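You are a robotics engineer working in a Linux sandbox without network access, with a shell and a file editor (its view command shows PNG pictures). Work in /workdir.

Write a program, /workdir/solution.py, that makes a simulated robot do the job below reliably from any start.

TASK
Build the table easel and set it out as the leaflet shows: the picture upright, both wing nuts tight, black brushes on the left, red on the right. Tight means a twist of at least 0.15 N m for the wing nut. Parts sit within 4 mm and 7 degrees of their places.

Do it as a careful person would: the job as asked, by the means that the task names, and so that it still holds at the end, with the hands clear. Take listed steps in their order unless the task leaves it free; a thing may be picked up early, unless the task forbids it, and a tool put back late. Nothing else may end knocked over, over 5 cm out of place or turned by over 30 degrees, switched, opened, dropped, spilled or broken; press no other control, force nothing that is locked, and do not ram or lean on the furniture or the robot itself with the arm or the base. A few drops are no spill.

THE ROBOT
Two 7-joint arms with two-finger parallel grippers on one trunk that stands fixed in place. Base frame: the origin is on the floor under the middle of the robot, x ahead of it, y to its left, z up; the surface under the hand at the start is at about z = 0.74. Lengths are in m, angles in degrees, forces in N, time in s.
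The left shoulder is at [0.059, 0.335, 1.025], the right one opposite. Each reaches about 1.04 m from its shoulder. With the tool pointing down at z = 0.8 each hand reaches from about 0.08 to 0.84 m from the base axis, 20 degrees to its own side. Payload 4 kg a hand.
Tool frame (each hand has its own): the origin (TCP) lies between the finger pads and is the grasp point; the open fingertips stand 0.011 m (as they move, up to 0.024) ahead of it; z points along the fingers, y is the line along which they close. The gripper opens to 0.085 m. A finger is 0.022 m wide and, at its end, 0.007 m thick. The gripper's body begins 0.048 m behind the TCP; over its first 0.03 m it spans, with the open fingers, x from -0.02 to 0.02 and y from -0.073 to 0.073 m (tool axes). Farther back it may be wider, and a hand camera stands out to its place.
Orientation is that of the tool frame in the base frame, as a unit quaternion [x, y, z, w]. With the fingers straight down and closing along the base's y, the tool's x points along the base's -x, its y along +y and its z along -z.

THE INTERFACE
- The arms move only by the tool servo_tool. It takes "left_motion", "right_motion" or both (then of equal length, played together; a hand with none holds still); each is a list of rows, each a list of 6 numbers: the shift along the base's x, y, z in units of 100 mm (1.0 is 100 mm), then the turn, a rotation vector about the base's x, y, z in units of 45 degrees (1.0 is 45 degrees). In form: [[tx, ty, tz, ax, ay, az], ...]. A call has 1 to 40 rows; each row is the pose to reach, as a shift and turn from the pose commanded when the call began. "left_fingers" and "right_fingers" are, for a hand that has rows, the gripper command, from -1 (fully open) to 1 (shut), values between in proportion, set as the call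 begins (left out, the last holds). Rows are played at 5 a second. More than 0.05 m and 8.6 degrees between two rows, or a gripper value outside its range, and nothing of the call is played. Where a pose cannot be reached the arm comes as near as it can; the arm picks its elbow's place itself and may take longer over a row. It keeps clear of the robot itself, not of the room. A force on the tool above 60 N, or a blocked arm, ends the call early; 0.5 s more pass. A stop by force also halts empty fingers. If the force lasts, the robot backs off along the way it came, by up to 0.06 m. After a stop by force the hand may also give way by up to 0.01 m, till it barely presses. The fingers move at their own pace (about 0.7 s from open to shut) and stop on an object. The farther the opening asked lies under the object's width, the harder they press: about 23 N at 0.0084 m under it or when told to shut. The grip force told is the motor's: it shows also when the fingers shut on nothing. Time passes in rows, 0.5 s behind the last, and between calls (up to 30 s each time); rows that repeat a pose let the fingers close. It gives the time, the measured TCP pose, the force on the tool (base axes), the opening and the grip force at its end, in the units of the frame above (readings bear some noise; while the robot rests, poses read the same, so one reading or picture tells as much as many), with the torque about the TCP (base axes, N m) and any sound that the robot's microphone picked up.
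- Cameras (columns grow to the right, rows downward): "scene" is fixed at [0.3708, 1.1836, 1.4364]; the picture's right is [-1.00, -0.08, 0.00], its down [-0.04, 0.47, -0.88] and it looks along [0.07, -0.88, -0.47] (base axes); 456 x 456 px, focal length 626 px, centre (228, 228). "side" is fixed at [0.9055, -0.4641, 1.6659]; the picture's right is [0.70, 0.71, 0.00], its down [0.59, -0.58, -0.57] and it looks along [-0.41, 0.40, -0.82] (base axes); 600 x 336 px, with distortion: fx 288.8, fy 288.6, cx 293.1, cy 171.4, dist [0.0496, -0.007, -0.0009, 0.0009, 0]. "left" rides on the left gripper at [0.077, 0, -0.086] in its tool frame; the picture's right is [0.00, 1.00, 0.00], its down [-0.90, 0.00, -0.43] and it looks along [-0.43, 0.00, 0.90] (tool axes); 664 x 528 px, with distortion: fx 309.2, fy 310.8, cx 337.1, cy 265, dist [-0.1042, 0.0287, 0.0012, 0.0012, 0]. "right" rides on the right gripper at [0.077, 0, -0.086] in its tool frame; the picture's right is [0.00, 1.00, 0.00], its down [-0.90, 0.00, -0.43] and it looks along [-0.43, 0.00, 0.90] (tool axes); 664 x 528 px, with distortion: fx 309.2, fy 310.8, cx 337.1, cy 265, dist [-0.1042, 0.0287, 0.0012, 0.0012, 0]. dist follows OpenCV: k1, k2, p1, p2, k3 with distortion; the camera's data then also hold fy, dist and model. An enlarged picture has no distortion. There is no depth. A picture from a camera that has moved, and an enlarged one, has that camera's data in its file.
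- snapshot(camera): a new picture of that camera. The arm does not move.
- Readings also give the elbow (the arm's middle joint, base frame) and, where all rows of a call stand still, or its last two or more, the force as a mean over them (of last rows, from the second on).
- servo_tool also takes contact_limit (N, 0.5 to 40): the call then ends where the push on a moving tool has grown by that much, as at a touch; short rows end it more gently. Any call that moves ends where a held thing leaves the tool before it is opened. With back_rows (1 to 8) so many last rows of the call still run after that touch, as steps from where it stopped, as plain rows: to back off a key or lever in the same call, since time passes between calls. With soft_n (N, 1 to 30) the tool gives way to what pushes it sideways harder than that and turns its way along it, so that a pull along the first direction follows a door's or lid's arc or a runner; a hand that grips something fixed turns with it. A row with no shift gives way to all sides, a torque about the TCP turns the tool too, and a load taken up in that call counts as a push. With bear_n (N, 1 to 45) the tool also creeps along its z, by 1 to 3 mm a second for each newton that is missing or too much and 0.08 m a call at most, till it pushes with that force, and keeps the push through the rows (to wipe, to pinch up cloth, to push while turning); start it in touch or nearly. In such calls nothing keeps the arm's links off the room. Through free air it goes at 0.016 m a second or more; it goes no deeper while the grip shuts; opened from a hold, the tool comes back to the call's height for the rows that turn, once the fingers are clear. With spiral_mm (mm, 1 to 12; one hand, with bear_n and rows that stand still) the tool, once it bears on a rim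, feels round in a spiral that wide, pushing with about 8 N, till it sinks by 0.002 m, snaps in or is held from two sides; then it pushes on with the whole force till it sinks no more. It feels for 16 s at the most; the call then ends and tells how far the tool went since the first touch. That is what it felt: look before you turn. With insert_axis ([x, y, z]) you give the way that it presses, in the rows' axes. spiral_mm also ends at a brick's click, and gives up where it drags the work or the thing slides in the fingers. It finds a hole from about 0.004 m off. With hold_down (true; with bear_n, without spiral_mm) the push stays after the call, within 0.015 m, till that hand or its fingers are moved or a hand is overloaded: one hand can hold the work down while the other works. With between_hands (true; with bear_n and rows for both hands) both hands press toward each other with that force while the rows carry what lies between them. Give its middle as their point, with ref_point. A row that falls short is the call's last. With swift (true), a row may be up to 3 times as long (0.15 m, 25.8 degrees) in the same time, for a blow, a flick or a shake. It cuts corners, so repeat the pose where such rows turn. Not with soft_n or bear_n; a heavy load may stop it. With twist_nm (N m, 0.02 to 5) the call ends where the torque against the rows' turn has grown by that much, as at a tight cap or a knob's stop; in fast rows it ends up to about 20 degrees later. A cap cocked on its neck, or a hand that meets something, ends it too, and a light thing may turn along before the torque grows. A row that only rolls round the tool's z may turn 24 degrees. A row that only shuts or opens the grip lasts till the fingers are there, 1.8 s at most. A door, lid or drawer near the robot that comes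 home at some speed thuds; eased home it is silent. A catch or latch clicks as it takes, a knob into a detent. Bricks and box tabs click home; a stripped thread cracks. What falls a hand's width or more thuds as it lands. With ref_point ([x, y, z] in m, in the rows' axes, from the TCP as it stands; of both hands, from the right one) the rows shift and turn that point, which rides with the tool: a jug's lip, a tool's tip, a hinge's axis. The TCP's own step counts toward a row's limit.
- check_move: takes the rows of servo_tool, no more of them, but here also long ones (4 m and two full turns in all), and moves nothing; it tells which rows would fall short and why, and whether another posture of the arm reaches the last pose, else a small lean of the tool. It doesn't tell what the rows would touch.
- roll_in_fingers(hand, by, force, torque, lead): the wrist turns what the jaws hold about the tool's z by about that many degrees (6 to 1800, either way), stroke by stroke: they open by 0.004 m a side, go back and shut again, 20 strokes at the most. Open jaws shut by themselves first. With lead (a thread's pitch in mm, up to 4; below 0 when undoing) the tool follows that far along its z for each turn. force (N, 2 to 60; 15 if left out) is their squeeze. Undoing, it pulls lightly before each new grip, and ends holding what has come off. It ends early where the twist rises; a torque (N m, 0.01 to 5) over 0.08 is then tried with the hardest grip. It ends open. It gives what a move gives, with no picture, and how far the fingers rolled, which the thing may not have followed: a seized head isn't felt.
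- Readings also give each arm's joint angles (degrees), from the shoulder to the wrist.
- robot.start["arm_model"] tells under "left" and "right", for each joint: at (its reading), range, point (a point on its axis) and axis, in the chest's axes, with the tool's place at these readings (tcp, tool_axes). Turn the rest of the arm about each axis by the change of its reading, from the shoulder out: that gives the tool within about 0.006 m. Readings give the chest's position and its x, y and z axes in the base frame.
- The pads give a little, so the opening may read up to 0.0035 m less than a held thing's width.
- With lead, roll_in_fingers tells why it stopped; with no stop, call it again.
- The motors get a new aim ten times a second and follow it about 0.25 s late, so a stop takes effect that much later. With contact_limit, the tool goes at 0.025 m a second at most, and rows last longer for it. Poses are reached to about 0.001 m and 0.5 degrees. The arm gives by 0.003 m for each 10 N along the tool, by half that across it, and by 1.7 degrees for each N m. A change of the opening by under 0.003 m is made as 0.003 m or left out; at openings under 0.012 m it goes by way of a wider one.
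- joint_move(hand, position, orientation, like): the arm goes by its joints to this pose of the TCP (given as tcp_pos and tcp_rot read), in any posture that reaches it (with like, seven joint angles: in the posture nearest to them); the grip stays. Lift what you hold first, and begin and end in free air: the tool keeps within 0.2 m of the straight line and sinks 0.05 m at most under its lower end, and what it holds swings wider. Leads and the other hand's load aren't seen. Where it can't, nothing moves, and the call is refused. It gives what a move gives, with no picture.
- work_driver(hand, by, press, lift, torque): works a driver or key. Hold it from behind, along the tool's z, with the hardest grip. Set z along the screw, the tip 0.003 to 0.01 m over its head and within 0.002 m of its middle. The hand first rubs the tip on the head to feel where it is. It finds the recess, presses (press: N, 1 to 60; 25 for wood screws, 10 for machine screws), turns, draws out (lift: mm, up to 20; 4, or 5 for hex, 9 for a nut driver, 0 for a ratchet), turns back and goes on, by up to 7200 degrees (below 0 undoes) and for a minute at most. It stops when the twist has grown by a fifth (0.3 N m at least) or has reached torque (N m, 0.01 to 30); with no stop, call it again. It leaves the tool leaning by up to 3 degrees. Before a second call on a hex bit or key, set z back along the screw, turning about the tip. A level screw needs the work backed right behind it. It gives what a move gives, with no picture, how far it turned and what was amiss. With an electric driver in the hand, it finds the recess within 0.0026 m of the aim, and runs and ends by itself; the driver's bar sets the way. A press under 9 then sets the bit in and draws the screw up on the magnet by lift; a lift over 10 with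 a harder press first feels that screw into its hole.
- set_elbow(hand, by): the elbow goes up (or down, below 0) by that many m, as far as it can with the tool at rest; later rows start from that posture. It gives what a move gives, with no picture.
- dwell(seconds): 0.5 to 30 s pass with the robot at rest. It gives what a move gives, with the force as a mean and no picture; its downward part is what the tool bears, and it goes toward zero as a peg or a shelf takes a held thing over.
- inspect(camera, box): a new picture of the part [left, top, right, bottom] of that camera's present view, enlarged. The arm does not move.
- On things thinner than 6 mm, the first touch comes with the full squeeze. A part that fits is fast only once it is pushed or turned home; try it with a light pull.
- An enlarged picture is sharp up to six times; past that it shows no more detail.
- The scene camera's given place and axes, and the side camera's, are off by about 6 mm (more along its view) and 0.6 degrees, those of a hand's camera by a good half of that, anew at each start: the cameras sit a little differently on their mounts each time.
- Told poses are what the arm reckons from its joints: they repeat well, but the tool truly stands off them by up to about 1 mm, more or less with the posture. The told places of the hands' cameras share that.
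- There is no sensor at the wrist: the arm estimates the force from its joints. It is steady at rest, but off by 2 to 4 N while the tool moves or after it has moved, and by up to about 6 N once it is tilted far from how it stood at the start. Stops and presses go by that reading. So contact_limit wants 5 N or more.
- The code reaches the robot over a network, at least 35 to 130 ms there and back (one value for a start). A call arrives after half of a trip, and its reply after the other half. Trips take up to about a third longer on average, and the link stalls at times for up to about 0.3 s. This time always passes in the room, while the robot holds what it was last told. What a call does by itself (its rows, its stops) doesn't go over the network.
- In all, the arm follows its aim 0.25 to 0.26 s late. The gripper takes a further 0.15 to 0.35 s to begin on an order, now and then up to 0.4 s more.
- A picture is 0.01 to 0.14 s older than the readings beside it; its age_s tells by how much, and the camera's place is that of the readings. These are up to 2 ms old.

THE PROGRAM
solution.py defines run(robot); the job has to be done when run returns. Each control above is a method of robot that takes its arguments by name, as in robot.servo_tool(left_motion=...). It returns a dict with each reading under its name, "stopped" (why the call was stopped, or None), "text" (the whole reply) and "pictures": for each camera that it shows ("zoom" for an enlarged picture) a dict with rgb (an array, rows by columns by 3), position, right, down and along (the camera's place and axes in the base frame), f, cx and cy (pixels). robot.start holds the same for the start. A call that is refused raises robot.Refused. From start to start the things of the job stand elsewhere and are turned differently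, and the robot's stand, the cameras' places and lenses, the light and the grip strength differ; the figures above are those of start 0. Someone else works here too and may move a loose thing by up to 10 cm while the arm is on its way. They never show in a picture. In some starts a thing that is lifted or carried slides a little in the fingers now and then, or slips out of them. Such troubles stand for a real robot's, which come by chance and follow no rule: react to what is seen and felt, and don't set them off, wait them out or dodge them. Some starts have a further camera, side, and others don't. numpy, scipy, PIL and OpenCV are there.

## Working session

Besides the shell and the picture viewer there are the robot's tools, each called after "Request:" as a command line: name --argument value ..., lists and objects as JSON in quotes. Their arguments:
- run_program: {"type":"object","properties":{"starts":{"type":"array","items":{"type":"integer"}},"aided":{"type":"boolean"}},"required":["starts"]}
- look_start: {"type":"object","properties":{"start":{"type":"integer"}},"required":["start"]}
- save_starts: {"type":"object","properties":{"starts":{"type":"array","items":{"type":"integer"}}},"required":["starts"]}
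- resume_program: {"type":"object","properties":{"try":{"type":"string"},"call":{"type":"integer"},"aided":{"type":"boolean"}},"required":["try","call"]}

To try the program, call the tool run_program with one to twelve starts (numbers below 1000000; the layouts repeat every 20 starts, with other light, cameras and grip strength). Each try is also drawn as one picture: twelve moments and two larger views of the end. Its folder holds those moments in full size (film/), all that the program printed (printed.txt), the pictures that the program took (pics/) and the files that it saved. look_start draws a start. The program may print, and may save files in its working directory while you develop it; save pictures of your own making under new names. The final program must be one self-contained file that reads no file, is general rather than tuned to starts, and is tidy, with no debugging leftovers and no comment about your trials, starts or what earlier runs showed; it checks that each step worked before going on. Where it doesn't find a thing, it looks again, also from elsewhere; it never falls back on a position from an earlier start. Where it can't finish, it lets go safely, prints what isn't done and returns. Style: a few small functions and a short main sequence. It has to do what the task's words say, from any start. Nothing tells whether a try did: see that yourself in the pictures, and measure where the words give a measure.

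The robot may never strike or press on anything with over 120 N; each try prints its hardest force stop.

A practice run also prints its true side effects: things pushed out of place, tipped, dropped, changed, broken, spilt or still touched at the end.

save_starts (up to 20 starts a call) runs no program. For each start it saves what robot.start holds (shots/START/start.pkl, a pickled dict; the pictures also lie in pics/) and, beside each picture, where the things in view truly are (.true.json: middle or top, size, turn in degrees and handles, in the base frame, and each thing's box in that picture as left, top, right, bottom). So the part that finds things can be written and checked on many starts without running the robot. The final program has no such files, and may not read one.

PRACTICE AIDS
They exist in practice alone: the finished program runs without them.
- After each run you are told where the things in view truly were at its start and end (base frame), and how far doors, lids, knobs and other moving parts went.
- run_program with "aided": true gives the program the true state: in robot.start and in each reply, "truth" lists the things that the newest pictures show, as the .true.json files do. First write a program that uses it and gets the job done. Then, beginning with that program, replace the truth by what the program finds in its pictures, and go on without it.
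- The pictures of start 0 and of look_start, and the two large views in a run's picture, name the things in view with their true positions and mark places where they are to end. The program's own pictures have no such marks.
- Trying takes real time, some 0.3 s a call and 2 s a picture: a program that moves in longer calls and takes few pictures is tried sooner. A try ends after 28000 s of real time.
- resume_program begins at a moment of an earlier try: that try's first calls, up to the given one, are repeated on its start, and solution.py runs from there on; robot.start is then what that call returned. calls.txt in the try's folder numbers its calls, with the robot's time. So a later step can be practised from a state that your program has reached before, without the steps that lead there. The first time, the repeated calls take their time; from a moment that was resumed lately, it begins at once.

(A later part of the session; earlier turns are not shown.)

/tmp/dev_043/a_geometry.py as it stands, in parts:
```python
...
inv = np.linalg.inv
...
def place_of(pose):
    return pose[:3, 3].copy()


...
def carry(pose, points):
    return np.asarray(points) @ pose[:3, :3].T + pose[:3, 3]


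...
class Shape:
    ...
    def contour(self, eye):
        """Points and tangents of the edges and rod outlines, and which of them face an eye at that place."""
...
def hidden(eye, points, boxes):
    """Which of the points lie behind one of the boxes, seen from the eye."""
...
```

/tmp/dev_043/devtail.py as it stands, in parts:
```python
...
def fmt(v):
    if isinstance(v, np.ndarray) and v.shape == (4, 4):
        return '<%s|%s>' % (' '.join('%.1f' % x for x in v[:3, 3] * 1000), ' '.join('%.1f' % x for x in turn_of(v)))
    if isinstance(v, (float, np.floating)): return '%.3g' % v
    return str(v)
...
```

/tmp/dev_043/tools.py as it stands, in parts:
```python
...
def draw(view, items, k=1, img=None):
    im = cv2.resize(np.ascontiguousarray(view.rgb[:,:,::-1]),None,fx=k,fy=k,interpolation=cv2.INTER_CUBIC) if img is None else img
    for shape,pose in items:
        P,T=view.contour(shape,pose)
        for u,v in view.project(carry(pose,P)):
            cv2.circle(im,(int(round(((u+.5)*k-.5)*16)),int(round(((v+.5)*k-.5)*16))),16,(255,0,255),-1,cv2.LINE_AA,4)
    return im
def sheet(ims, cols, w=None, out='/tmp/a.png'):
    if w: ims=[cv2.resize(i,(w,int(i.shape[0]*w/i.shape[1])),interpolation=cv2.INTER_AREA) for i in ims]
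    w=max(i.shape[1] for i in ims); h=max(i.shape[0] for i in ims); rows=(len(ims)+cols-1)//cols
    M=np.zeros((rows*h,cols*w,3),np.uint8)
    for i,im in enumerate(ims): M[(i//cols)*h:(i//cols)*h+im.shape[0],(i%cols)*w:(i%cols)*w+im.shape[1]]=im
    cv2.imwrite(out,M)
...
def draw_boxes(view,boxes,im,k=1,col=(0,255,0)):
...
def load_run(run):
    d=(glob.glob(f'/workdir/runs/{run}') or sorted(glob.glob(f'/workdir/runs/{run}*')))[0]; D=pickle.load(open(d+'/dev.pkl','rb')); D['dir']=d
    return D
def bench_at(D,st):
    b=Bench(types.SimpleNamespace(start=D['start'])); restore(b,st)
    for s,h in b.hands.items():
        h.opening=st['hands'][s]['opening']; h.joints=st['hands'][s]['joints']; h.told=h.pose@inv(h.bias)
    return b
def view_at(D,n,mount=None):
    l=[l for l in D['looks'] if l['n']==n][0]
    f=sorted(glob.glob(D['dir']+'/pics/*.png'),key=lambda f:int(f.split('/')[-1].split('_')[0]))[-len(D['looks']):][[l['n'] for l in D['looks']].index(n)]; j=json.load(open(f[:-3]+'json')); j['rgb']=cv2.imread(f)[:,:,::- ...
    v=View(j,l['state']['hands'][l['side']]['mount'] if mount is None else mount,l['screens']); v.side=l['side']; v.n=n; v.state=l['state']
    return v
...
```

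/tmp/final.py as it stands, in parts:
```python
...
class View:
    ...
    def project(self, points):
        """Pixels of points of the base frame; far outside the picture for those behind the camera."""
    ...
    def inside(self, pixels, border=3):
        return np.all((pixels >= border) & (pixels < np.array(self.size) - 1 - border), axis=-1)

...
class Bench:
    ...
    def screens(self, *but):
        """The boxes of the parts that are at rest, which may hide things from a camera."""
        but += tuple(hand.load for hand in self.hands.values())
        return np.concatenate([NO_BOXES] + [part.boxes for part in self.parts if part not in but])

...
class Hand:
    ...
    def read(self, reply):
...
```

View /tmp/a.png

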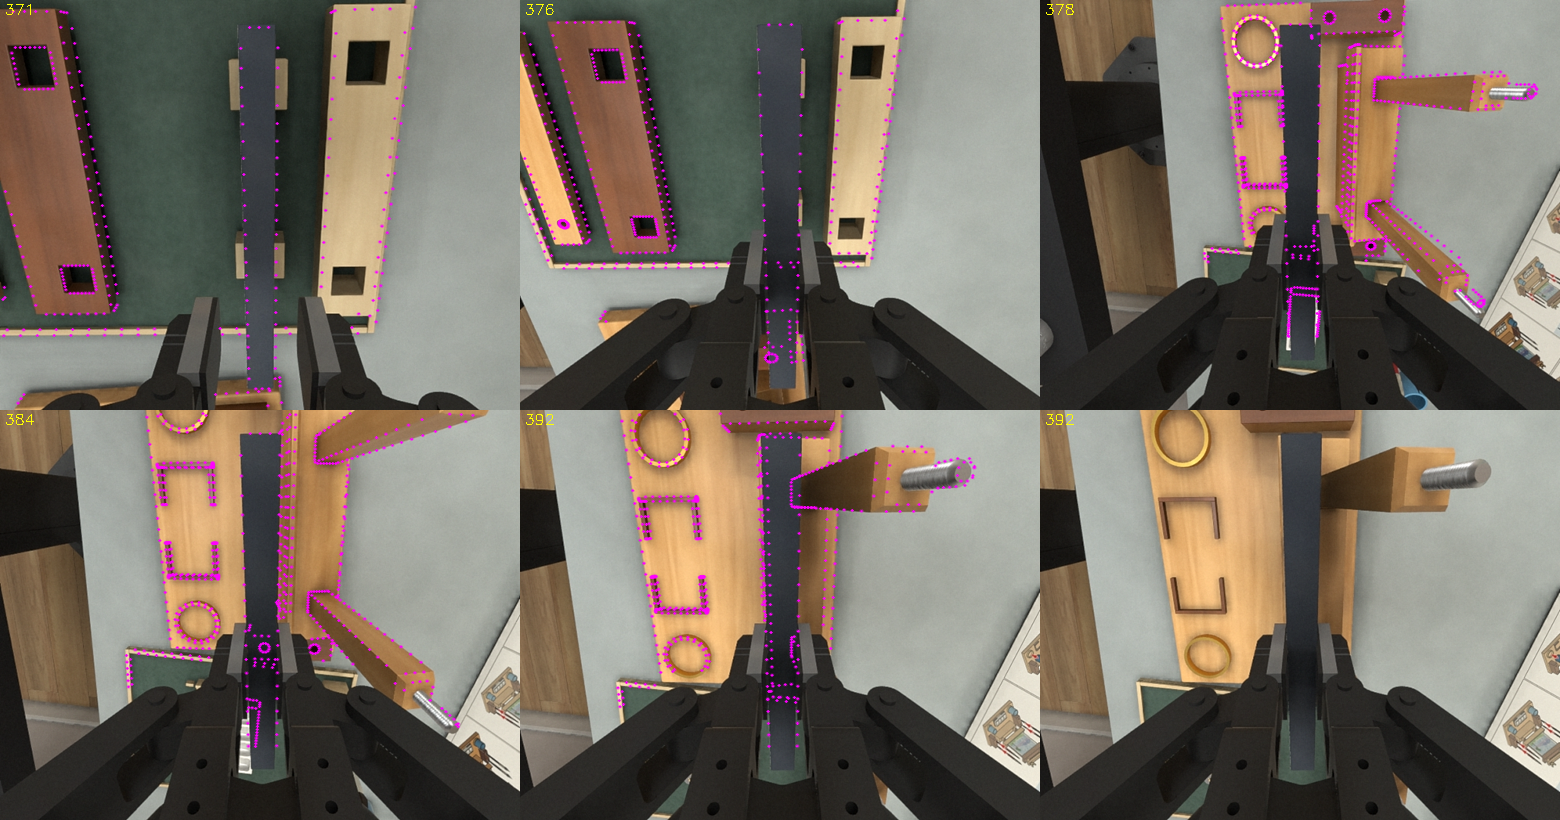

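```bash
cd /workdir; cat dev/h_seeing.py; sed -n 55,100p dev/g_grips.py
```

```text
# ----------------------------------------------------------------------------------------------
# Keeping track of the parts by eye
# ----------------------------------------------------------------------------------------------
def shape_of(parts, frame, radius=np.inf):
    """The parts as one shape about the frame, with their edges near it."""
    shape = Shape()
    for part in parts:
        shape.include(part.shape, inv(frame) @ part.pose)
    return shape.within(radius)


def see_group(bench, views, parts, frame, spread, changes=None, radius=np.inf):
    """Corrects the poses of parts that are one body, from their edges near the frame. Gives the views' support."""
    shape, screens = shape_of(parts, frame, radius), bench.screens(*parts)
    if changes is None:
        pose, support = refine(views, shape, frame, spread, screens=screens)
    else:
        pose, support = relocate(views, shape, frame, spread, changes, screens)
    trace('  group', parts[0].kind, len(parts), radius, inv(frame) @ pose, support)
    for part in parts if support > 0.3 else ():
        part.pose = pose @ inv(frame) @ part.pose
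    return support


def see_lying(bench, part, view):
    """Corrects the pose of a part that lies about where it was last seen. Gives the view's support."""
    turning = min(15, 600 / FOOTPRINTS[part.kind][1])
    return see_group(bench, [view], [part], shift(*part.middle), (2, 2, 1, 0.4, 0.4, turning / 2),
                     grid((7, 1), (7, 1), None, None, None, (turning, turning / 3)))


def see_held(hand):
    """Looks at the load and corrects how it sits in the fingers. Tells whether it has slid."""
    if hand.blind:
        return False
    corners = corners_of(hand.load.boxes)
    view = hand.look(np.r_[corners, corners - 0.02 * Z, around(hand.felt, 0.015)])
    pads, screens = hand.felt @ at(z=12), hand.bench.screens()
    shape, spread = Shape().include(hand.load.shape, at(z=-12) @ hand.taken), (1.2, 0.3, 1.2, 0.3, 1, 0.3)
    down = -pads[2, :3] * (1, 0, 1)
    slides = np.array([at(*down * way) @ ry(angle) for way in range(-8, 36) for angle in range(-12, 13, 2)])
    pose, support = relocate([view], shape, pads, spread, slides, screens)
    if support < (0.8 if hand.load.kind in ON_STUD else 0.65):
        pose, support = relocate([view], shape, pose, spread, grid((14, 2), None, (14, 2), None, (45, 2.5)), screens)
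    trace('held', hand.load.kind, inv(pads) @ pose, support)
    hand.hold = inv(hand.felt) @ pose @ at(z=-12) @ hand.taken
    hand.load.pose = hand.felt @ hand.hold
    distance, angle = apart(pads, pose)
    if distance > 4 * MM or angle > 4:
        trace('SLID')
        hand.taken = hand.hold
    return hand.taken is hand.hold


def see_easel(bench, *views):
    """Corrects the pose of the base and of the uprights, which lean in their sockets. Gives the views' support."""
    base = bench.base
    level = shift(*base.pose[:2, 3], (base.pose[2, 3] + TABLE) / 2) @ rz(yaw_of(base.pose)) @ inv(base.pose)
    for part in bench.built:
        part.pose = level @ part.pose
    support = see_group(bench, views, bench.built, base.pose, (2, 2, 1, 0.4, 0.4, 0.7))
    for reach, enough in ((6, 0.7), (24, 0.45)):
        if support < enough:
            support = see_group(bench, views, bench.built, base.pose, (2, 2, 1, 0.4, 0.4, 0.7),
                                grid((reach, reach / 8), (reach, reach / 8), None, None, None, (reach / 3, reach / 12)))
    rack = [part for part in bench.built[1:] if support > 0.3 and (part.kind == 'upright' or is_on_uprights(part.seat))]
    if any(part.kind == 'head rail' for part in rack):
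        see_group(bench, views, rack, base.pose @ FOOT, (0.4, 0.4, 0.3, 0.4, 0.6, 0.6),
                  grid(None, None, None, (1.2, 0.3), (1.8, 0.3), (2, 1)))
        return support
    rests = [inv(seat_of(bench, part.seat)) @ part.pose for part in rack[2:]]
    for part in rack[:2]:
        socket = base.pose @ part.seat
        lean = turn(np.degrees(np.cross(Z, carry(inv(socket) @ part.pose, 0.2 * Z) / 0.2)))
        guess = socket @ lean @ rz(yaw_of(inv(socket) @ part.pose))
        pose, seen = relocate(views, part.shape, guess, (0.4, 0.4, 0.3, 0.6, 0.6, 0.5),
                              grid(None, None, None, (1.8, 0.3), (1.8, 0.3)), bench.screens(part))
        part.pose = pose if seen > 0.58 else guess
        trace('  upright', inv(socket) @ pose, seen)
    for part, rest in zip(rack[2:], rests):
        part.pose = seat_of(bench, part.seat) @ rest
    return support


def upright_at(bench, seat):
    return min(bench.all('upright'), key=lambda part: abs(part.seat[1, 3] - seat[1, 3]))


def see_stud(bench, view, seat):
    """Corrects the pose of the upright under the seat from the tip of its screw, which has play in the head rail."""
    upright = upright_at(bench, seat)
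    shape, tip = stud_shape(24), upright.pose @ STUD
    guess = search([view], shape, tip, grid((3, 0.25), (3, 0.25)), 0.3)[0]
    pose, support = refine([view], shape, guess, (1, 1, 0.1, 0, 0, 0), (0.6, 0.4, 0.3))
    trace('  stud', inv(tip) @ pose, support)
    if support > 0.5:
        upright.pose = pose @ inv(STUD)


def is_on_uprights(seat):
    local = carry(inv(FOOT), place_of(seat))
    return abs(local[0]) < 0.02 and local[2] > 0.03


def seat_of(bench, seat):
    """Where a seat of the base's frame is now. Those on the uprights lean with the nearest one, or with both."""
    uprights = [part for part in bench.all('upright') if part.seat is not None and part.seat[1, 3] * seat[1, 3] > -1e-4]
    if not is_on_uprights(seat):
        return bench.base.pose @ seat
    tops = [carry(part.pose, 0.2 * Z) for part in sorted(uprights, key=lambda part: part.seat[1, 3])]
    up = unit(sum(part.pose[:3, 2] for part in uprights))
    ahead = unit(np.cross(tops[1] - tops[0] if len(tops) == 2 else bench.base.pose[:3, 1], up))
    rack = shift(*np.mean([place_of(part.pose) for part in uprights], axis=0))
    rack[:3, :3] = np.c_[ahead, np.cross(up, ahead), up]
    return rack @ shift(y=-np.mean([part.seat[1, 3] for part in uprights])) @ inv(FOOT) @ seat


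def view_of(bench, part, unlike=None):
    """A close view of where the part is thought to be."""
    hand, corners = nearest_hand(bench, part.middle), corners_of(part.boxes)
    leans = (45, 30, 55, 10) if part.kind == 'picture' and part.seat is not None else LOOK_LEANS
    return hand.go_and_look(part.middle, 0.27 + np.ptp(corners, axis=0).max() / 2, leans=leans, unlike=unlike,
                            points=np.r_[corners, around(shift(*part.middle), 0.07)])


def is_near(pose, other):
    distance, angle = apart(pose, other)
    return distance < 2.6 * MM and angle < 4


def plainly_sits(bench, part, view):
    """Tells whether one view leaves no doubt that the part is in its seat."""
    see_easel(bench, view)
    pose, support = refine([view], part.shape, part.pose, np.full(6, 1.5), screens=bench.screens(part))
    trace('seated', part.kind, inv(part.pose) @ pose, support)
    return support > 0.78 and is_near(pose, part.pose)


def is_at_seat(bench, part):
    """Looks from two sides whether the part is at its seat. One that stands askew and can be lifted counts as loose again."""
    views = [view_of(bench, part)]
    views.append(view_of(bench, part, views[0]))
    see_easel(bench, *views)
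    changes = {'nut': grid(None, None, (6, 2), None, None, (90, 7.5)), 'picture': grid((4, 2), (12, 2))}
    pose, support = relocate(views, part.shape, part.pose, np.full(6, 1.5),
                             changes.get(part.kind, grid((10, 2), (10, 2), (6, 3))), bench.screens(part))
    trace('seated2', part.kind, inv(part.pose) @ pose, support)
    if support > SURE and part.kind in ('picture', 'palette', 'pot') and not is_near(pose, part.pose):
        part.pose, part.lay, part.seat = pose, pose, None
    elif support > SURE and part.kind == 'nut':
        part.pose = pose
    return support > SURE


def look_across(hand):
    """Has a free hand look at the uprights, which the other's load may hide from its own camera."""
    with contextlib.suppress(Trouble):
        hand.fingers(FULL_OPENING)
        see_easel(hand.bench, hand.go_and_look(carry(hand.bench.base.pose @ FOOT, 0.17 * Z), 0.33, leans=(45, 55, 30, 65)))
    hand.park()


def find_easel(hand):
    """Looks at the whole easel, and searches for it if it has been moved."""
    bench, base = hand.bench, hand.bench.base
    view = hand.go_and_look(carry(base.pose, (0, 0, 0.05)), 0.42)
    if see_easel(bench, view) < 0.5:
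        guess = search([view], base.shape, base.pose, grid((110, 4), (110, 4), None, None, None, (30, 3)), 4)[0]
        change = locate([view], base.shape, guess, 6, 3)[0] @ inv(base.pose)
        for part in bench.built:
            part.pose = change @ part.pose
        if see_easel(bench, view) < 0.4:
            raise Trouble('the easel is not to be seen')
             for yaw in (-90, 90) for tilt in (0, -20, 20, -35, 35) for under in unders if middle]
    return grips + [Grip(at(0, side * end, height) @ rz(-90 * side * np.sign(tilt)), tilt, width, under,
                         0.5 + abs(tilt) / 100 - under / 30 + (tilt < 0), play)
                    for side in (-1, 1) for tilt in (38, 48, 58, -55, -62) for under in unders]


def slat_pinches(width, thickness):
    return [((0, y, thickness / 2), axis, size) for y in (0, -35, 35) for axis, size in ((X, width), (Z, thickness))]


ROUND = range(-180, 180, 30)
SPINS = [rz(angle) for angle in ROUND]
HANDLING = {
    'base': Handling([Grip(SOCKETS @ at(z=-10) @ rz(yaw), tilt, 42, 8, abs(tilt) / 60, 12)
                      for yaw in (-90, 90) for tilt in (0, -20, 20)], [], 0, (0, 0, -1)),
    'upright': Handling([Grip(at(z=height) @ rz(yaw), tilt, 18, 14, abs(tilt - 50) / 40 + height / 200 + abs(yaw) / 200, 20)
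                         for height in (125, 145, 170) for tilt in (25, 34, 42, 50, 58) for yaw in (0, -90, 90)],
                        [((0, 0, z), axis, 18) for z in (100, 125, 150, 175) for axis in (X, Y)], 60, (0, 0, -30),
                        [rz(0), rz(180)]),
    'peg': Handling([Grip(at(-18) @ rx(roll), tilt, 14, 8, abs(tilt - 40) / 60 + abs(roll) / 40, 10)
                     for tilt in (15, 24, 33, 42) for roll in (0, -20, 20)],
                    [((x, 0, 0), Y, 14) for x in (-16, -8)], 25, (26, 0, 0), [rx(angle) for angle in range(-60, 61, 15)],
                    peek=24),
    'ledge': Handling(slat_grips(48, 9, (7.5,), 82, middle=False, play=6), slat_pinches(48, 16), 40, (0, 0, -148),
                      hover=34, front=0.7),
    'picture': Handling([Grip(at(z=95) @ rz(yaw) @ at(ahead), tilt, 12, 10, abs(tilt) / 60 + abs(ahead) / 60, 12)
                         for yaw in (-90, 90) for tilt, ahead in ((0, 10), (0, 22), (0, -22), (-15, 0), (-15, 22),
                                                                  (15, 0), (15, -22), (-28, 0), (28, 0))],
                        [((0, y, z), X, 12) for y, z in ((0, 93), (0, 12), (-62, 60), (62, 60))],
                        45, (0, 0, -12), [at(-6) @ ry(-lean) @ at(6) for lean in (1, 5, 9)], front=1.3),
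    'clamp bar': Handling(slat_grips(48, 7, (5.5, 11), 70), slat_pinches(48, 14), 35, (0, 0, -27), hover=41, front=1),
    'head rail': Handling(slat_grips(24, 5, (3.5, 9), 62), slat_pinches(24, 10), 30, (0, 0, -21), front=0.5),
    'washer': Handling([Grip(at(z=1) @ rz(yaw), tilt, 18, 3.5, abs(tilt + 25) / 40, 10)
                        for yaw in ROUND for tilt in (0, -20, 20, -35)],
                       [((0, 0, 1), spin[:3, 0], 18) for spin in SPINS[:6]], 25, (0, 0, -11), SPINS, drop=5, peek=24),
    'nut': Handling([Grip(at(z=7) @ rz(yaw), tilt, 14, 4.5, abs(tilt + 15) / 30, 10)
                     for yaw in (-90, 90) for tilt in (0, -10, -20, -28, -38, -48)],
                    [((0, 0, 15), Y, 32), ((0, 0, 9), Z, 18)], 25, (0, 0, -9), [rz(angle) for angle in range(0, 360, 20)],
                    drop=5, peek=24, twist=90),
    'palette': Handling([Grip(at(z=9) @ rz(yaw), tilt, 46, 6, abs(tilt) / 60, 10)
                         for yaw in (-90, 90) for tilt in (0, -15, 15, -30, 30)],
                        slat_pinches(46, 16), 30, (0, 0, -6), [rz(0), rz(180)]),
    'pot': Handling([Grip(at(z=30) @ rz(yaw), tilt, 44, 14, abs(tilt) / 80)
                     for yaw in ROUND for tilt in (0, -13, 13, -28, 28, -45, 45)],
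                    [((0, 0, 26), axis, 44) for axis in (X, Y)], 50, (0, 0, -10), SPINS),
    'brush': Handling([Grip(at(z=95) @ rz(yaw), tilt, 10.4, 12, abs(tilt - 50) / 40)
```

```bash
cd /workdir; cat dev/b_view.py; grep -n -A22 "^def gripper_boxes" dev/d_parts.py; cat dev/tools.py | cut -c1-200
```

```text
# ----------------------------------------------------------------------------------------------
# Pictures, and fitting shapes to the edges in them
# ----------------------------------------------------------------------------------------------
BAND = 190          # how many rows of two pictures are matched at a time


class View:
    """A picture with its lens. mount holds the correction of its camera's told pose."""

    def __init__(self, picture, mount, screens=NO_BOXES):
        self.rgb = np.asarray(picture['rgb'])
        self.size = self.rgb.shape[1::-1]
        self.focal = np.array([picture['f'], picture.get('fy', picture['f'])])
        self.centre = np.array([picture['cx'], picture['cy']]) - 0.5
        self.dist = np.array(picture.get('dist', np.zeros(5)), float)
        self.told = shift(*picture['position'])
        axes = np.array([picture[key] for key in ('right', 'down', 'along')], float).T
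        self.told[:3, :3] = Rotation.from_matrix(axes).as_matrix()
        self.mount = mount
        self.screens = screens
        self.tone = cv2.GaussianBlur(np.log(self.rgb.astype(np.float32) + 25), (0, 0), 0.8)

    @property
    def pose(self):
        return self.told @ nudge(self.mount)

    def grey(self):
        """The colour that most of the picture's plain, light surfaces have."""
        colours = self.rgb[::4, ::4].reshape(-1, 3) + 4.0
        plain = (colours.max(axis=1) < 1.3 * colours.min(axis=1)) & (colours.min(axis=1) > 60)
        return np.median(colours[plain] if plain.any() else colours, axis=0)

    def project(self, points):
        """Pixels of points of the base frame; far outside the picture for those behind the camera."""
        local = carry(inv(self.pose), points)
        depth = np.maximum(local[..., 2], 1e-3)
        x, y = np.clip(local[..., 0] / depth, -2, 2), np.clip(local[..., 1] / depth, -2, 2)
        k1, k2, p1, p2, k3 = self.dist
        r2 = x * x + y * y
        gain = 1 + r2 * (k1 + r2 * (k2 + r2 * k3))
        bent = (x * gain + 2 * p1 * x * y + p2 * (r2 + 2 * x * x), y * gain + p1 * (r2 + 2 * y * y) + 2 * p2 * x * y)
        return np.stack(bent, -1) * self.focal + self.centre

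    def inside(self, pixels, border=3):
        return np.all((pixels >= border) & (pixels < np.array(self.size) - 1 - border), axis=-1)

    def sample(self, image, pixels):
        """The image's values at an array of pixels of two or three dimensions."""
        grid = np.asarray(pixels, np.float32)
        grid = grid[None] if grid.ndim == 2 else grid
        values = cv2.remap(image, grid[..., 0], grid[..., 1], cv2.INTER_LINEAR, borderMode=cv2.BORDER_REPLICATE)
        return values[0] if np.ndim(pixels) == 2 else values

    def contour(self, shape, pose, screens=NO_BOXES):
        """The shape's edge points that this view shows: points and tangents in the shape's frame."""
        eye = place_of(self.pose)
        points, tangents, facing = shape.contour(carry(inv(pose), eye))
        world = carry(pose, points)
        index = np.flatnonzero(facing & self.inside(self.project(world)))
        index = index[~hidden(eye, world[index], np.concatenate([pose @ shape.boxes, self.screens, screens]))]
        return points[index], tangents[index]

    def edge_pixels(self, pose, points, tangents):
        """Pixels of edge points, the edges' normals in the picture, and the pixels that a mm makes there."""
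        pixels = self.project(carry(pose, points))
        along = unit(self.project(carry(pose, points + 0.2 * MM * tangents)) - pixels)
        scale = self.focal[0] * MM / np.linalg.norm(carry(pose, points) - place_of(self.pose), axis=-1)
        return pixels, along[..., ::-1] * (1, -1), scale

    def find_edges(self, pixels, normals, reach):
        """Looks along each normal for the edge that is strongest and near: its offset in pixels and its strength."""
        span = int(np.ceil(np.max(reach, initial=2))) + 2
        steps = np.arange(-span, span + 0.1, 0.5)
        line = pixels[:, None] + steps[None, :, None] * normals[:, None]
        along = (normals[:, ::-1] * (1, -1))[:, None]
        profile = sum(self.sample(self.tone, line + k * along) for k in (-1.5, 0, 1.5)) / 3
        slope = np.linalg.norm(profile[:, 4:] - profile[:, :-4], axis=2)
        steps = steps[3:-3]
        left, middle, right = slope[:, :-2], slope[:, 1:-1], slope[:, 2:]
        peak = (middle >= left) & (middle > right) & (np.abs(steps) <= reach[:, None])
        merit = peak * np.minimum(middle, 0.35) * np.exp(-0.5 * (steps / (0.7 * reach[:, None])) ** 2)
        best = np.arange(len(pixels)), merit.argmax(axis=1)
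        bend = np.minimum(left[best] - 2 * middle[best] + right[best], -1e-6)
        offset = steps[best[1]] + np.clip(0.25 * (left[best] - right[best]) / bend, -0.5, 0.5)
        return offset, middle[best] * peak[best]

    def contrast(self, shape, pose, changes, blur, screens=NO_BOXES):
        """How well the picture's edges, give or take blur mm, suit the shape at each pose @ change."""
        points, tangents = self.contour(shape, pose, screens)
        if len(points) < 8:
            return np.zeros(len(changes))
        pick = np.unique(np.linspace(0, len(points) - 1, 160).astype(int))
        ends = np.stack([points[pick], points[pick] + MM * tangents[pick]])
        gap = max(1.0, blur * np.median(self.edge_pixels(pose, points, tangents)[2]))
        scores = []
        for some in np.array_split(pose @ changes, len(changes) // 2000 + 1):
            pixels, ahead = self.project(np.einsum('mij,enj->emni', some[:, :3, :3], ends) + some[:, None, :3, 3])
            across = unit(ahead - pixels)[..., ::-1] * (gap, -gap)
            step = np.linalg.norm(self.sample(self.tone, pixels + across) - self.sample(self.tone, pixels - across), axis=2)
            scores.append((np.minimum(step, 0.45) * self.inside(pixels)).mean(axis=1))
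        return np.concatenate(scores) / 0.45


def grid(*ranges):
    """Small poses: every mix of the six ranges (half width, step), as for nudge; None leaves one out."""
    axes = [np.arange(-r[0], r[0] + 1e-6, r[1]) if r else [0.0] for r in ranges + (None,) * (6 - len(ranges))]
    mixes = np.stack(np.meshgrid(*axes), -1).reshape(-1, 6)
    poses = np.tile(np.eye(4), (len(mixes), 1, 1))
    poses[:, :3, :3] = Rotation.from_rotvec(mixes[:, 3:], degrees=True).as_matrix()
    poses[:, :3, 3] = mixes[:, :3] * MM
    return poses


def candidates(views, shape, pose, changes, blur, screens=NO_BOXES, count=3):
    """The few distinct poses among pose @ changes that suit the views best, each with a score from 0 to 1."""
    scores = np.mean([view.contrast(shape, pose, changes, blur, screens) for view in views], axis=0)
    corners = np.einsum('mij,nj->mni', changes[:, :3], np.c_[corners_of(shape.boxes[:2]), np.ones(8 * len(shape.boxes[:2]))])
    found = []
    while len(found) < count and scores.max() >= 0:
        best = scores.argmax()
        found.append((pose @ changes[best], scores[best]))
        scores[np.linalg.norm(corners - corners[best], axis=2).max(axis=1) < 2.5 * blur * MM] = -1
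    return found


def search(views, shape, pose, changes, blur, screens=NO_BOXES):
    return candidates(views, shape, pose, changes, blur, screens, 1)[0]


def edge_errors(view, shape, pose, reach, screens):
    """How far the picture's edges lie off the shape's, in mm, and how that changes with its pose, the camera's and its size."""
    points, tangents = view.contour(shape, pose, screens)
    if len(points) < 2:
        return np.zeros(0), np.zeros((0, 13)), np.zeros(0), np.zeros(0, bool)
    pixels, normals, scale = view.edge_pixels(pose, points, tangents)
    offset, strength = view.find_edges(pixels, normals, np.maximum(reach * scale, 2))
    steps = [nudge(step) for step in 0.01 * np.eye(6)]
    poses = [pose @ step for step in steps] + [view.pose @ inv(step) @ inv(view.pose) @ pose for step in steps]
    middle, growth = points.mean(axis=0), 1 + 0.01 * MM / np.linalg.norm(points.std(axis=0))
    poses.append(pose @ shift(*middle) @ np.diag([growth, growth, growth, 1]) @ shift(*-middle))
    slopes = np.stack([((view.project(carry(other, points)) - pixels) * normals).sum(axis=1) for other in poses], 1)
    return offset / scale, 100 * slopes / scale[:, None], np.hypot(0.12, 0.3 / scale), strength > 0.05


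def refine(views, shape, pose, spread, reaches=(3, 2, 1, 0.7), screens=NO_BOXES, fingers=None):
    """Fits the pose to the views' edges; spread is how far off it may be, in mm and degrees, as for nudge.

    Given the shape of the fingers in the views, it fits the mount that they share too. Gives the pose and
    the share of the shape's edges that the views bear out."""
    spread = np.maximum(np.r_[spread, np.repeat((3, 0.5), 3) * bool(fingers), 0.2], 1e-3)
    total, support = np.zeros(13), 0.0
    for reach in reaches:
        found = [edge_errors(view, shape, pose @ nudge(total[:6]), reach, screens) for view in views]
        for view in views if fingers else ():
            found.append(edge_errors(view, fingers, view.told @ inv(CAMERA), reach, NO_BOXES))
            found[-1][1][:, [0, 1, 2, 3, 4, 5, 12]] = 0
        errors, slopes, noise, seen = map(np.concatenate, zip(*found))
        if len(errors) < 6:
            return pose, 0.0
        trust = seen / noise ** 2 * min(1, (60 if fingers else 12) * len(views) / len(errors))
        step = np.zeros(13)
        for width in [0.7] * 3 + [0.3] * 5:
            weights = trust / (1 + ((errors - slopes @ step) / np.maximum(width * reach, 1.5 * noise)) ** 2) ** 2
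            step = np.linalg.solve(slopes.T @ (slopes * weights[:, None]) + np.diag(spread ** -2),
                                   slopes.T @ (weights * errors) - total / spread ** 2)
        total[:12] += step[:12]
        if fingers:
            views[0].mount += step[6:12]
        support = np.mean(seen & (np.abs(errors - slopes @ step) < 0.25 + 1.5 * noise))
    return pose @ nudge(total[:6]), support


def backing(views, shape, pose, rival, screens):
    """The share of the shape's edges that the views bear out, among those that a rival pose would have elsewhere."""
    errors, slopes, noise, seen = map(np.concatenate, zip(*[edge_errors(view, shape, pose, 0.7, screens) for view in views]))
    change = inv(pose) @ rival
    telling = np.abs(slopes[:, :6] @ np.r_[place_of(change) / MM, turn_of(change)]) > 1
    return (seen & (np.abs(errors) < 0.25 + 1.5 * noise))[telling].sum() / max(telling.sum(), 10)


def relocate(views, shape, pose, spread, changes, screens=NO_BOXES):
    """Like refine, but it also tries whether the shape has made one of the changes."""
    best, support = refine(views, shape, pose, spread, screens=screens)
    for guess, _ in candidates(views, shape, pose, changes, 1.2, screens) if support < 0.97 else ():
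        other, better = refine(views, shape, guess, spread, (2, 1, 0.7), screens)
        if better > support and backing(views, shape, other, best, screens) > backing(views, shape, best, other, screens) + 0.25:
            best, support = other, better
    return best, support


def stereo(top, first, second, third):
    """The points that two views from a small step apart show sharply and that a third bears out, in a band from top down.

    Gives rows of place, and colour over the table's grey."""
    way = carry(inv(first.pose), place_of(second.pose))
    down = unit(np.cross(Z, way))
    pixels = np.stack(np.meshgrid(np.arange(-380, 380), np.arange(top - 24, top + BAND + 24), [300]), -1)[:, :, 0]
    rays = pixels / 300 @ np.array([unit(way), down, np.cross(unit(way), down)]) @ first.pose[:3, :3].T
    spots = [view.project(place_of(view.pose) + rays) for view in (first, second)]
    tones = [view.sample(view.tone, spot) for view, spot in zip((first, second), spots)]
    matcher = cv2.StereoSGBM_create(0, 80, 5, 600, 2400, 1, 31, 15, 80, 1, cv2.STEREO_SGBM_MODE_HH)
    shifts = matcher.compute(*[np.clip((tone - 3.2) * 104, 0, 255).astype(np.uint8) for tone in tones]) / 16
    points = place_of(first.pose) + rays * 300 * np.linalg.norm(way) / np.maximum(shifts, 1)[..., None]
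    grain, misfit = (cv2.blur(np.abs(tones[0] - other).max(axis=2), (5, 5))
                     for other in (np.roll(tones[0], 2, axis=1), third.sample(third.tone, third.project(points))))
    sure = (shifts > 8) & (cv2.morphologyEx(shifts, cv2.MORPH_GRADIENT, np.ones((5, 5))) < 1.2) & first.inside(spots[0], 6)
    sure &= (grain > 0.06) & (misfit < 0.7 * grain + 0.02) & (pixels[..., 1] >= top) & (pixels[..., 1] < top + BAND)
    if not sure.any():
        return np.zeros((0, 6))
    points, colours = points[sure], (first.sample(first.rgb, spots[0])[sure] + 4.0) / first.grey
    return np.c_[points, colours][second.inside(second.project(points), 6) & (distance_to(first.screens, points) > 0.04)]
182:def gripper_boxes(opening):
183-    """The gripper, its camera and the wrist in the tool's frame."""
184-    half, tip, shape = opening / MM / 2, finger_tip(opening), Shape()
185-    lean = np.degrees(np.arcsin((half - 5) / 57))
186-    for side in (rz(0), rz(180)):
187-        shape.solid((-11, half, tip - 38), (11, half + 7.3, tip), side)
188-        shape.solid((-8, half + 7, tip - 38), (8, half + 13.5, tip - 5), side)
189-        shape.solid((-14, half + 3, tip - 58), (14, half + 31, tip - 39), side)
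190-        shape.solid((-19.5, -6, -6), (19.5, 6, 62), side @ at(0, 12.7, -77) @ rx(-lean))
191-        shape.solid((-14, -7, -48), (14, 8, 0), side @ at(0, half + 26, tip - 49) @ rx(36 - 0.85 * lean))
192-    shape.solid((-20, -37, -92), (20, 37, -48)).solid((-55, -20, -128), (-20, 20, -78)).solid((63, -22, -122), (100, 22, -80))
193-    shape.solid((-38, -38, -150), (38, 38, -90)).solid((-45, -45, -345), (45, 45, -150))
194-    return shape.solid((45, -47, -185), (75, 47, -150)).boxes
195-
196-
197-def pad_shape(opening):
198-    half, tip = opening / MM / 2, finger_tip(opening)
199-    shape = Shape(4)
200-    for side in (rz(0), rz(180)):
201-        shape.block((-11.3, half, tip - 37), (11.3, half + 7.1, tip - 0.2), side, foot=True)
202-    return shape
import sys, pickle, glob, os
for f in sorted(glob.glob('/workdir/dev/[a-z]_*.py')):
    exec(compile(open(f).read(),f,'exec'))
exec(open('/workdir/dev/devtail.py').read())
np.set_printoptions(precision=2, suppress=True, linewidth=200)
def draw(view, items, k=1, img=None):
    im = cv2.resize(np.ascontiguousarray(view.rgb[:,:,::-1]),None,fx=k,fy=k,interpolation=cv2.INTER_CUBIC) if img is None else img
    for shape,pose in items:
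        P,T=view.contour(shape,pose)
        for u,v in view.project(carry(pose,P)):
            cv2.circle(im,(int(round(((u+.5)*k-.5)*16)),int(round(((v+.5)*k-.5)*16))),16,(255,0,255),-1,cv2.LINE_AA,4)
    return im
def sheet(ims, cols, w=None, out='/tmp/a.png'):
    if w: ims=[cv2.resize(i,(w,int(i.shape[0]*w/i.shape[1])),interpolation=cv2.INTER_AREA) for i in ims]
    w=max(i.shape[1] for i in ims); h=max(i.shape[0] for i in ims); rows=(len(ims)+cols-1)//cols
    M=np.zeros((rows*h,cols*w,3),np.uint8)
    for i,im in enumerate(ims): M[(i//cols)*h:(i//cols)*h+im.shape[0],(i%cols)*w:(i%cols)*w+im.shape[1]]=im
    cv2.imwrite(out,M)
def ortho(view, frame, xr, yr, res):
    xs=np.arange(xr[1],xr[0],-res); ys=np.arange(yr[1],yr[0],-res)
    G=np.stack(np.meshgrid(xs,ys,indexing='ij'),-1); G=np.concatenate([G,np.zeros_like(G[...,:1])],-1)*MM
    im=np.ascontiguousarray(view.sample(view.rgb,view.project(carry(frame,G)))[:,:,::-1])
    for x in np.arange(np.ceil(xr[0]/20)*20,xr[1],20):
        r=min(im.shape[0]-1,int((xr[1]-x)/res)); im[r,::4]=(255,255,0); cv2.putText(im,f'{x:.0f}',(0,r),0,.35,(255,0,0))
    for y in np.arange(np.ceil(yr[0]/20)*20,yr[1],20):
        c=min(im.shape[1]-1,int((yr[1]-y)/res)); im[::4,c]=(255,255,0); cv2.putText(im,f'{y:.0f}',(c,10),0,.35,(255,0,0))
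    return im
def fit_dims(views, build, par, free, mounts=(), reaches=(5,4,3,2,1.5,1,1,.7,.7), per_view=0.0, quiet=False):
    """build(par)->[(shape,pose)]; free names; mounts: arrays adjusted in place; per_view: sigma mm of own camera offsets"""
    par=dict(par); base=[v.mount for v in views]; own=np.zeros((len(views),6))
    m0=[m.copy() for m in mounts]
    def setx(x):
        p=dict(par); p.update(zip(free,x[:len(free)])); k=len(free)
        for m in mounts: m[:]=x[k:k+6]; k+=6
        for i,v in enumerate(views): v.mount=base[i]+(x[k+6*i:k+6*i+6] if per_view else 0)
        return p
    x=np.r_[[par[k] for k in free],*mounts,own.ravel() if per_view else []]
    w0=np.r_[[1/20]*len(free),*[[1/4]*3+[1/.5]*3]*len(mounts),([1/per_view]*3+[1/(per_view*.15)]*3)*len(views) if per_view else []]
    x0=x.copy()
    for reach in reaches:
        items=build(setx(x)); M=[]
        for vi,v in enumerate(views):
            for ii,(s,T) in enumerate(items):
                P,D=v.contour(s,T,np.concatenate([NO_BOXES]+[T2@s2.boxes for jj,(s2,T2) in enumerate(items) if jj!=ii])); A=s.contour(carry(inv(T),place_of(v.pose)))[0]; idx=np.array([np.abs(A-p_).sum
                if len(P)==0: continue
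                px,n,sc=v.edge_pixels(T,P,D); off,st=v.find_edges(px,n,np.maximum(reach*sc,2))
                ok=st>0.05
                M.append((vi,ii,idx[ok],(px+n*off[:,None])[ok],n[ok],sc[ok]))
        def res(x,items=None,only=None,r0=None):
            p=setx(x); items=items or build(p); out=[]
            for j,(vi,ii,idx,q,n,sc) in enumerate(M):
                if only is not None and vi!=only: out.append(r0[j]); continue
                s,T=items[ii]; v=views[vi]
                P=s.contour(carry(inv(T),place_of(v.pose)))[0][idx]
                out.append(((v.project(carry(T,P))-q)*n).sum(1)/sc)
            return out
        R0=res(x); r=np.concatenate(R0); nf=len(free); nm=nf+6*len(mounts)
        J=np.stack([(np.concatenate(res(x+1e-3*np.eye(len(x))[k],None if k<nf else items,(k-nm)//6 if k>=nm else None,R0))-r)/1e-3 for k in range(len(x))],1)
        d=np.zeros(len(x))
        for it in range(12):
            e=r+J@d; c=max(reach*(0.6 if it<4 else .25),.2); w=1/(1+(e/c)**2)**2/0.3**2
            d=np.linalg.solve(J.T@(J*w[:,None])+np.diag(w0**2),-J.T@(w*r)-w0**2*(x-x0))
        x=x+d
    p=setx(x); e=r+J@d
    if not quiet:
        print('n',len(e),'inl',np.mean(abs(e)<.3).round(2),'med',np.median(abs(e)).round(3)); print({k:round(float(p[k]),2) for k in free}); print(*mounts)
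    fit_dims.own=x[nm:].reshape(-1,6)
    for i,v in enumerate(views): v.mount=base[i]
    return p
def tool_of(rd,s):
    T=shift(*rd[s+'_tcp_pos']); T[:3,:3]=Rotation.from_quat(rd[s+'_tcp_rot']).as_matrix(); return T
import json
CAMT=shift(.077,0,-.086)@turn([-19.93,-19.93,88.4])
def from_run(run,n,mount):
    j=json.load(open(f'/workdir/runs/{run}/pics/{n}.json')); j['rgb']=cv2.imread(f'/workdir/runs/{run}/pics/{n}.png')[:,:,::-1]
    return View(j,mount)
def hit(v,px,frame):
    o=carry(inv(frame),place_of(v.pose)); d=v.rays(px)@frame[:3,:3]
    return (o+d*(-o[2]/d[:,2:]))*1000

def draw_boxes(view,boxes,im,k=1,col=(0,255,0)):
    C=corners_of(boxes).reshape(-1,8,3)
    for c in C:
        for a in range(8):
            for b in (1,2,4):
                if a&b: continue
                P=np.linspace(c[a],c[a|b],8)
                if carry(inv(view.pose),P)[:,2].min()<0.01: continue
                cv2.polylines(im,[((view.project(P)+.5)*k).astype(np.int32)],False,col,1,cv2.LINE_AA)
    return im
import types
def load_run(run):
    d=(glob.glob(f'/workdir/runs/{run}') or sorted(glob.glob(f'/workdir/runs/{run}*')))[0]; D=pickle.load(open(d+'/dev.pkl','rb')); D['dir']=d
    return D
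def bench_at(D,st):
    b=Bench(types.SimpleNamespace(start=D['start'])); restore(b,st)
    for s,h in b.hands.items():
        h.opening=st['hands'][s]['opening']; h.joints=st['hands'][s]['joints']; h.told=h.pose@inv(h.bias)
    return b
def view_at(D,n,mount=None):
    l=[l for l in D['looks'] if l['n']==n][0]
    f=sorted(glob.glob(D['dir']+'/pics/*.png'),key=lambda f:int(f.split('/')[-1].split('_')[0]))[-len(D['looks']):][[l['n'] for l in D['looks']].index(n)]; j=json.load(open(f[:-3]+'json')); j['rgb']=c
    v=View(j,l['state']['hands'][l['side']]['mount'] if mount is None else mount,l['screens']); v.side=l['side']; v.n=n; v.state=l['state']
    return v
def views_of(D):
    st=D['states'][max(D['states'])] if D['states'] else D['looks'][-1]['state']
    return [view_at(D,l['n'],st['hands'][l['side']]['mount']) for l in D['looks']]
```

```bash
cd /workdir; cat > /tmp/pt.py <<'EOF'
exec(open('/workdir/dev/tools.py').read())
D=load_run('043_start140')
ims=[]
for n,prev in ((376,None),(384,None),(756,None),(763,None)):
    v=view_at(D,n); b=bench_at(D,v.state); h=b.hands['left']; part=h.load
    print(n,'hold',fmt(h.hold),'taken',fmt(h.taken))
    P,T,F=part.shape.contour(carry(inv(part.pose),place_of(v.pose))); W=carry(part.pose,P)
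    idx=np.flatnonzero(F&v.inside(v.project(W))&(np.abs(np.abs(P[:,1])-.074)<1e-4)&(np.abs(P[:,2]-.105)<1e-4))
    for k,box in enumerate(v.screens[:11]):
        hid=hidden(place_of(v.pose),W[idx],box[None])
        if hid.any(): print('  box',k,hid.astype(int))
    k=1.5
    im=draw(v,[(part.shape,part.pose)],k); draw_boxes(v,v.screens[:11],im,k); ims.append(im)
sheet(ims,2,800)
EOF
python3 /tmp/pt.py; grep -n -A14 "^def hidden" dev/a_geometry.py
```

```text
376 hold <10.3 0.0 108.5|-127.3 -127.3 0.1> taken <10.3 0.0 108.5|-127.3 -127.3 0.1>
  box 10 [1 1 1 0 0 0]
384 hold <-2.8 -0.0 102.6|123.3 123.3 8.2> taken <-2.7 -0.0 102.8|123.3 123.2 8.3>
  box 10 [1 1 1 0 0 0]
756 hold <22.1 0.0 109.9|127.2 127.2 0.2> taken <22.1 0.0 109.9|127.2 127.2 0.2>
  box 10 [1 1 1 0 0 0]
763 hold <21.2 -0.1 110.8|127.1 126.9 0.6> taken <22.1 0.0 109.9|127.2 127.2 0.2>
  box 10 [1 1 1 0 0 0]
215:def hidden(eye, points, boxes):
216-    """Which of the points lie behind one of the boxes, seen from the eye."""
217-    local = inv(boxes)
218-    start = (local[:, :3, :3] @ eye + local[:, :3, 3])[:, :, None]
219-    way = local[:, :3, :3] @ (points - eye).T
220-    way[np.abs(way) < 1e-9] = 1e-9
221-    half = 1 - 0.3 * MM / np.linalg.norm(boxes[:, :3, :3], axis=1)[:, :, None]
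222-    middle, width = -start / way, half / np.abs(way)
223-    enter, leave = (middle - width).max(axis=1), (middle + width).min(axis=1)
224-    return ((enter < leave) & (enter > 0) & (enter < 0.995)).any(axis=0)
225-
226-
227-def clearance(some, others, enough=0.03):
228-    """The least gap between two sets of boxes, below 0 where they overlap, and no more than enough."""
229-    reach = [np.abs(boxes[:, :3, :3]).sum(axis=2) for boxes in (some, others)]
```

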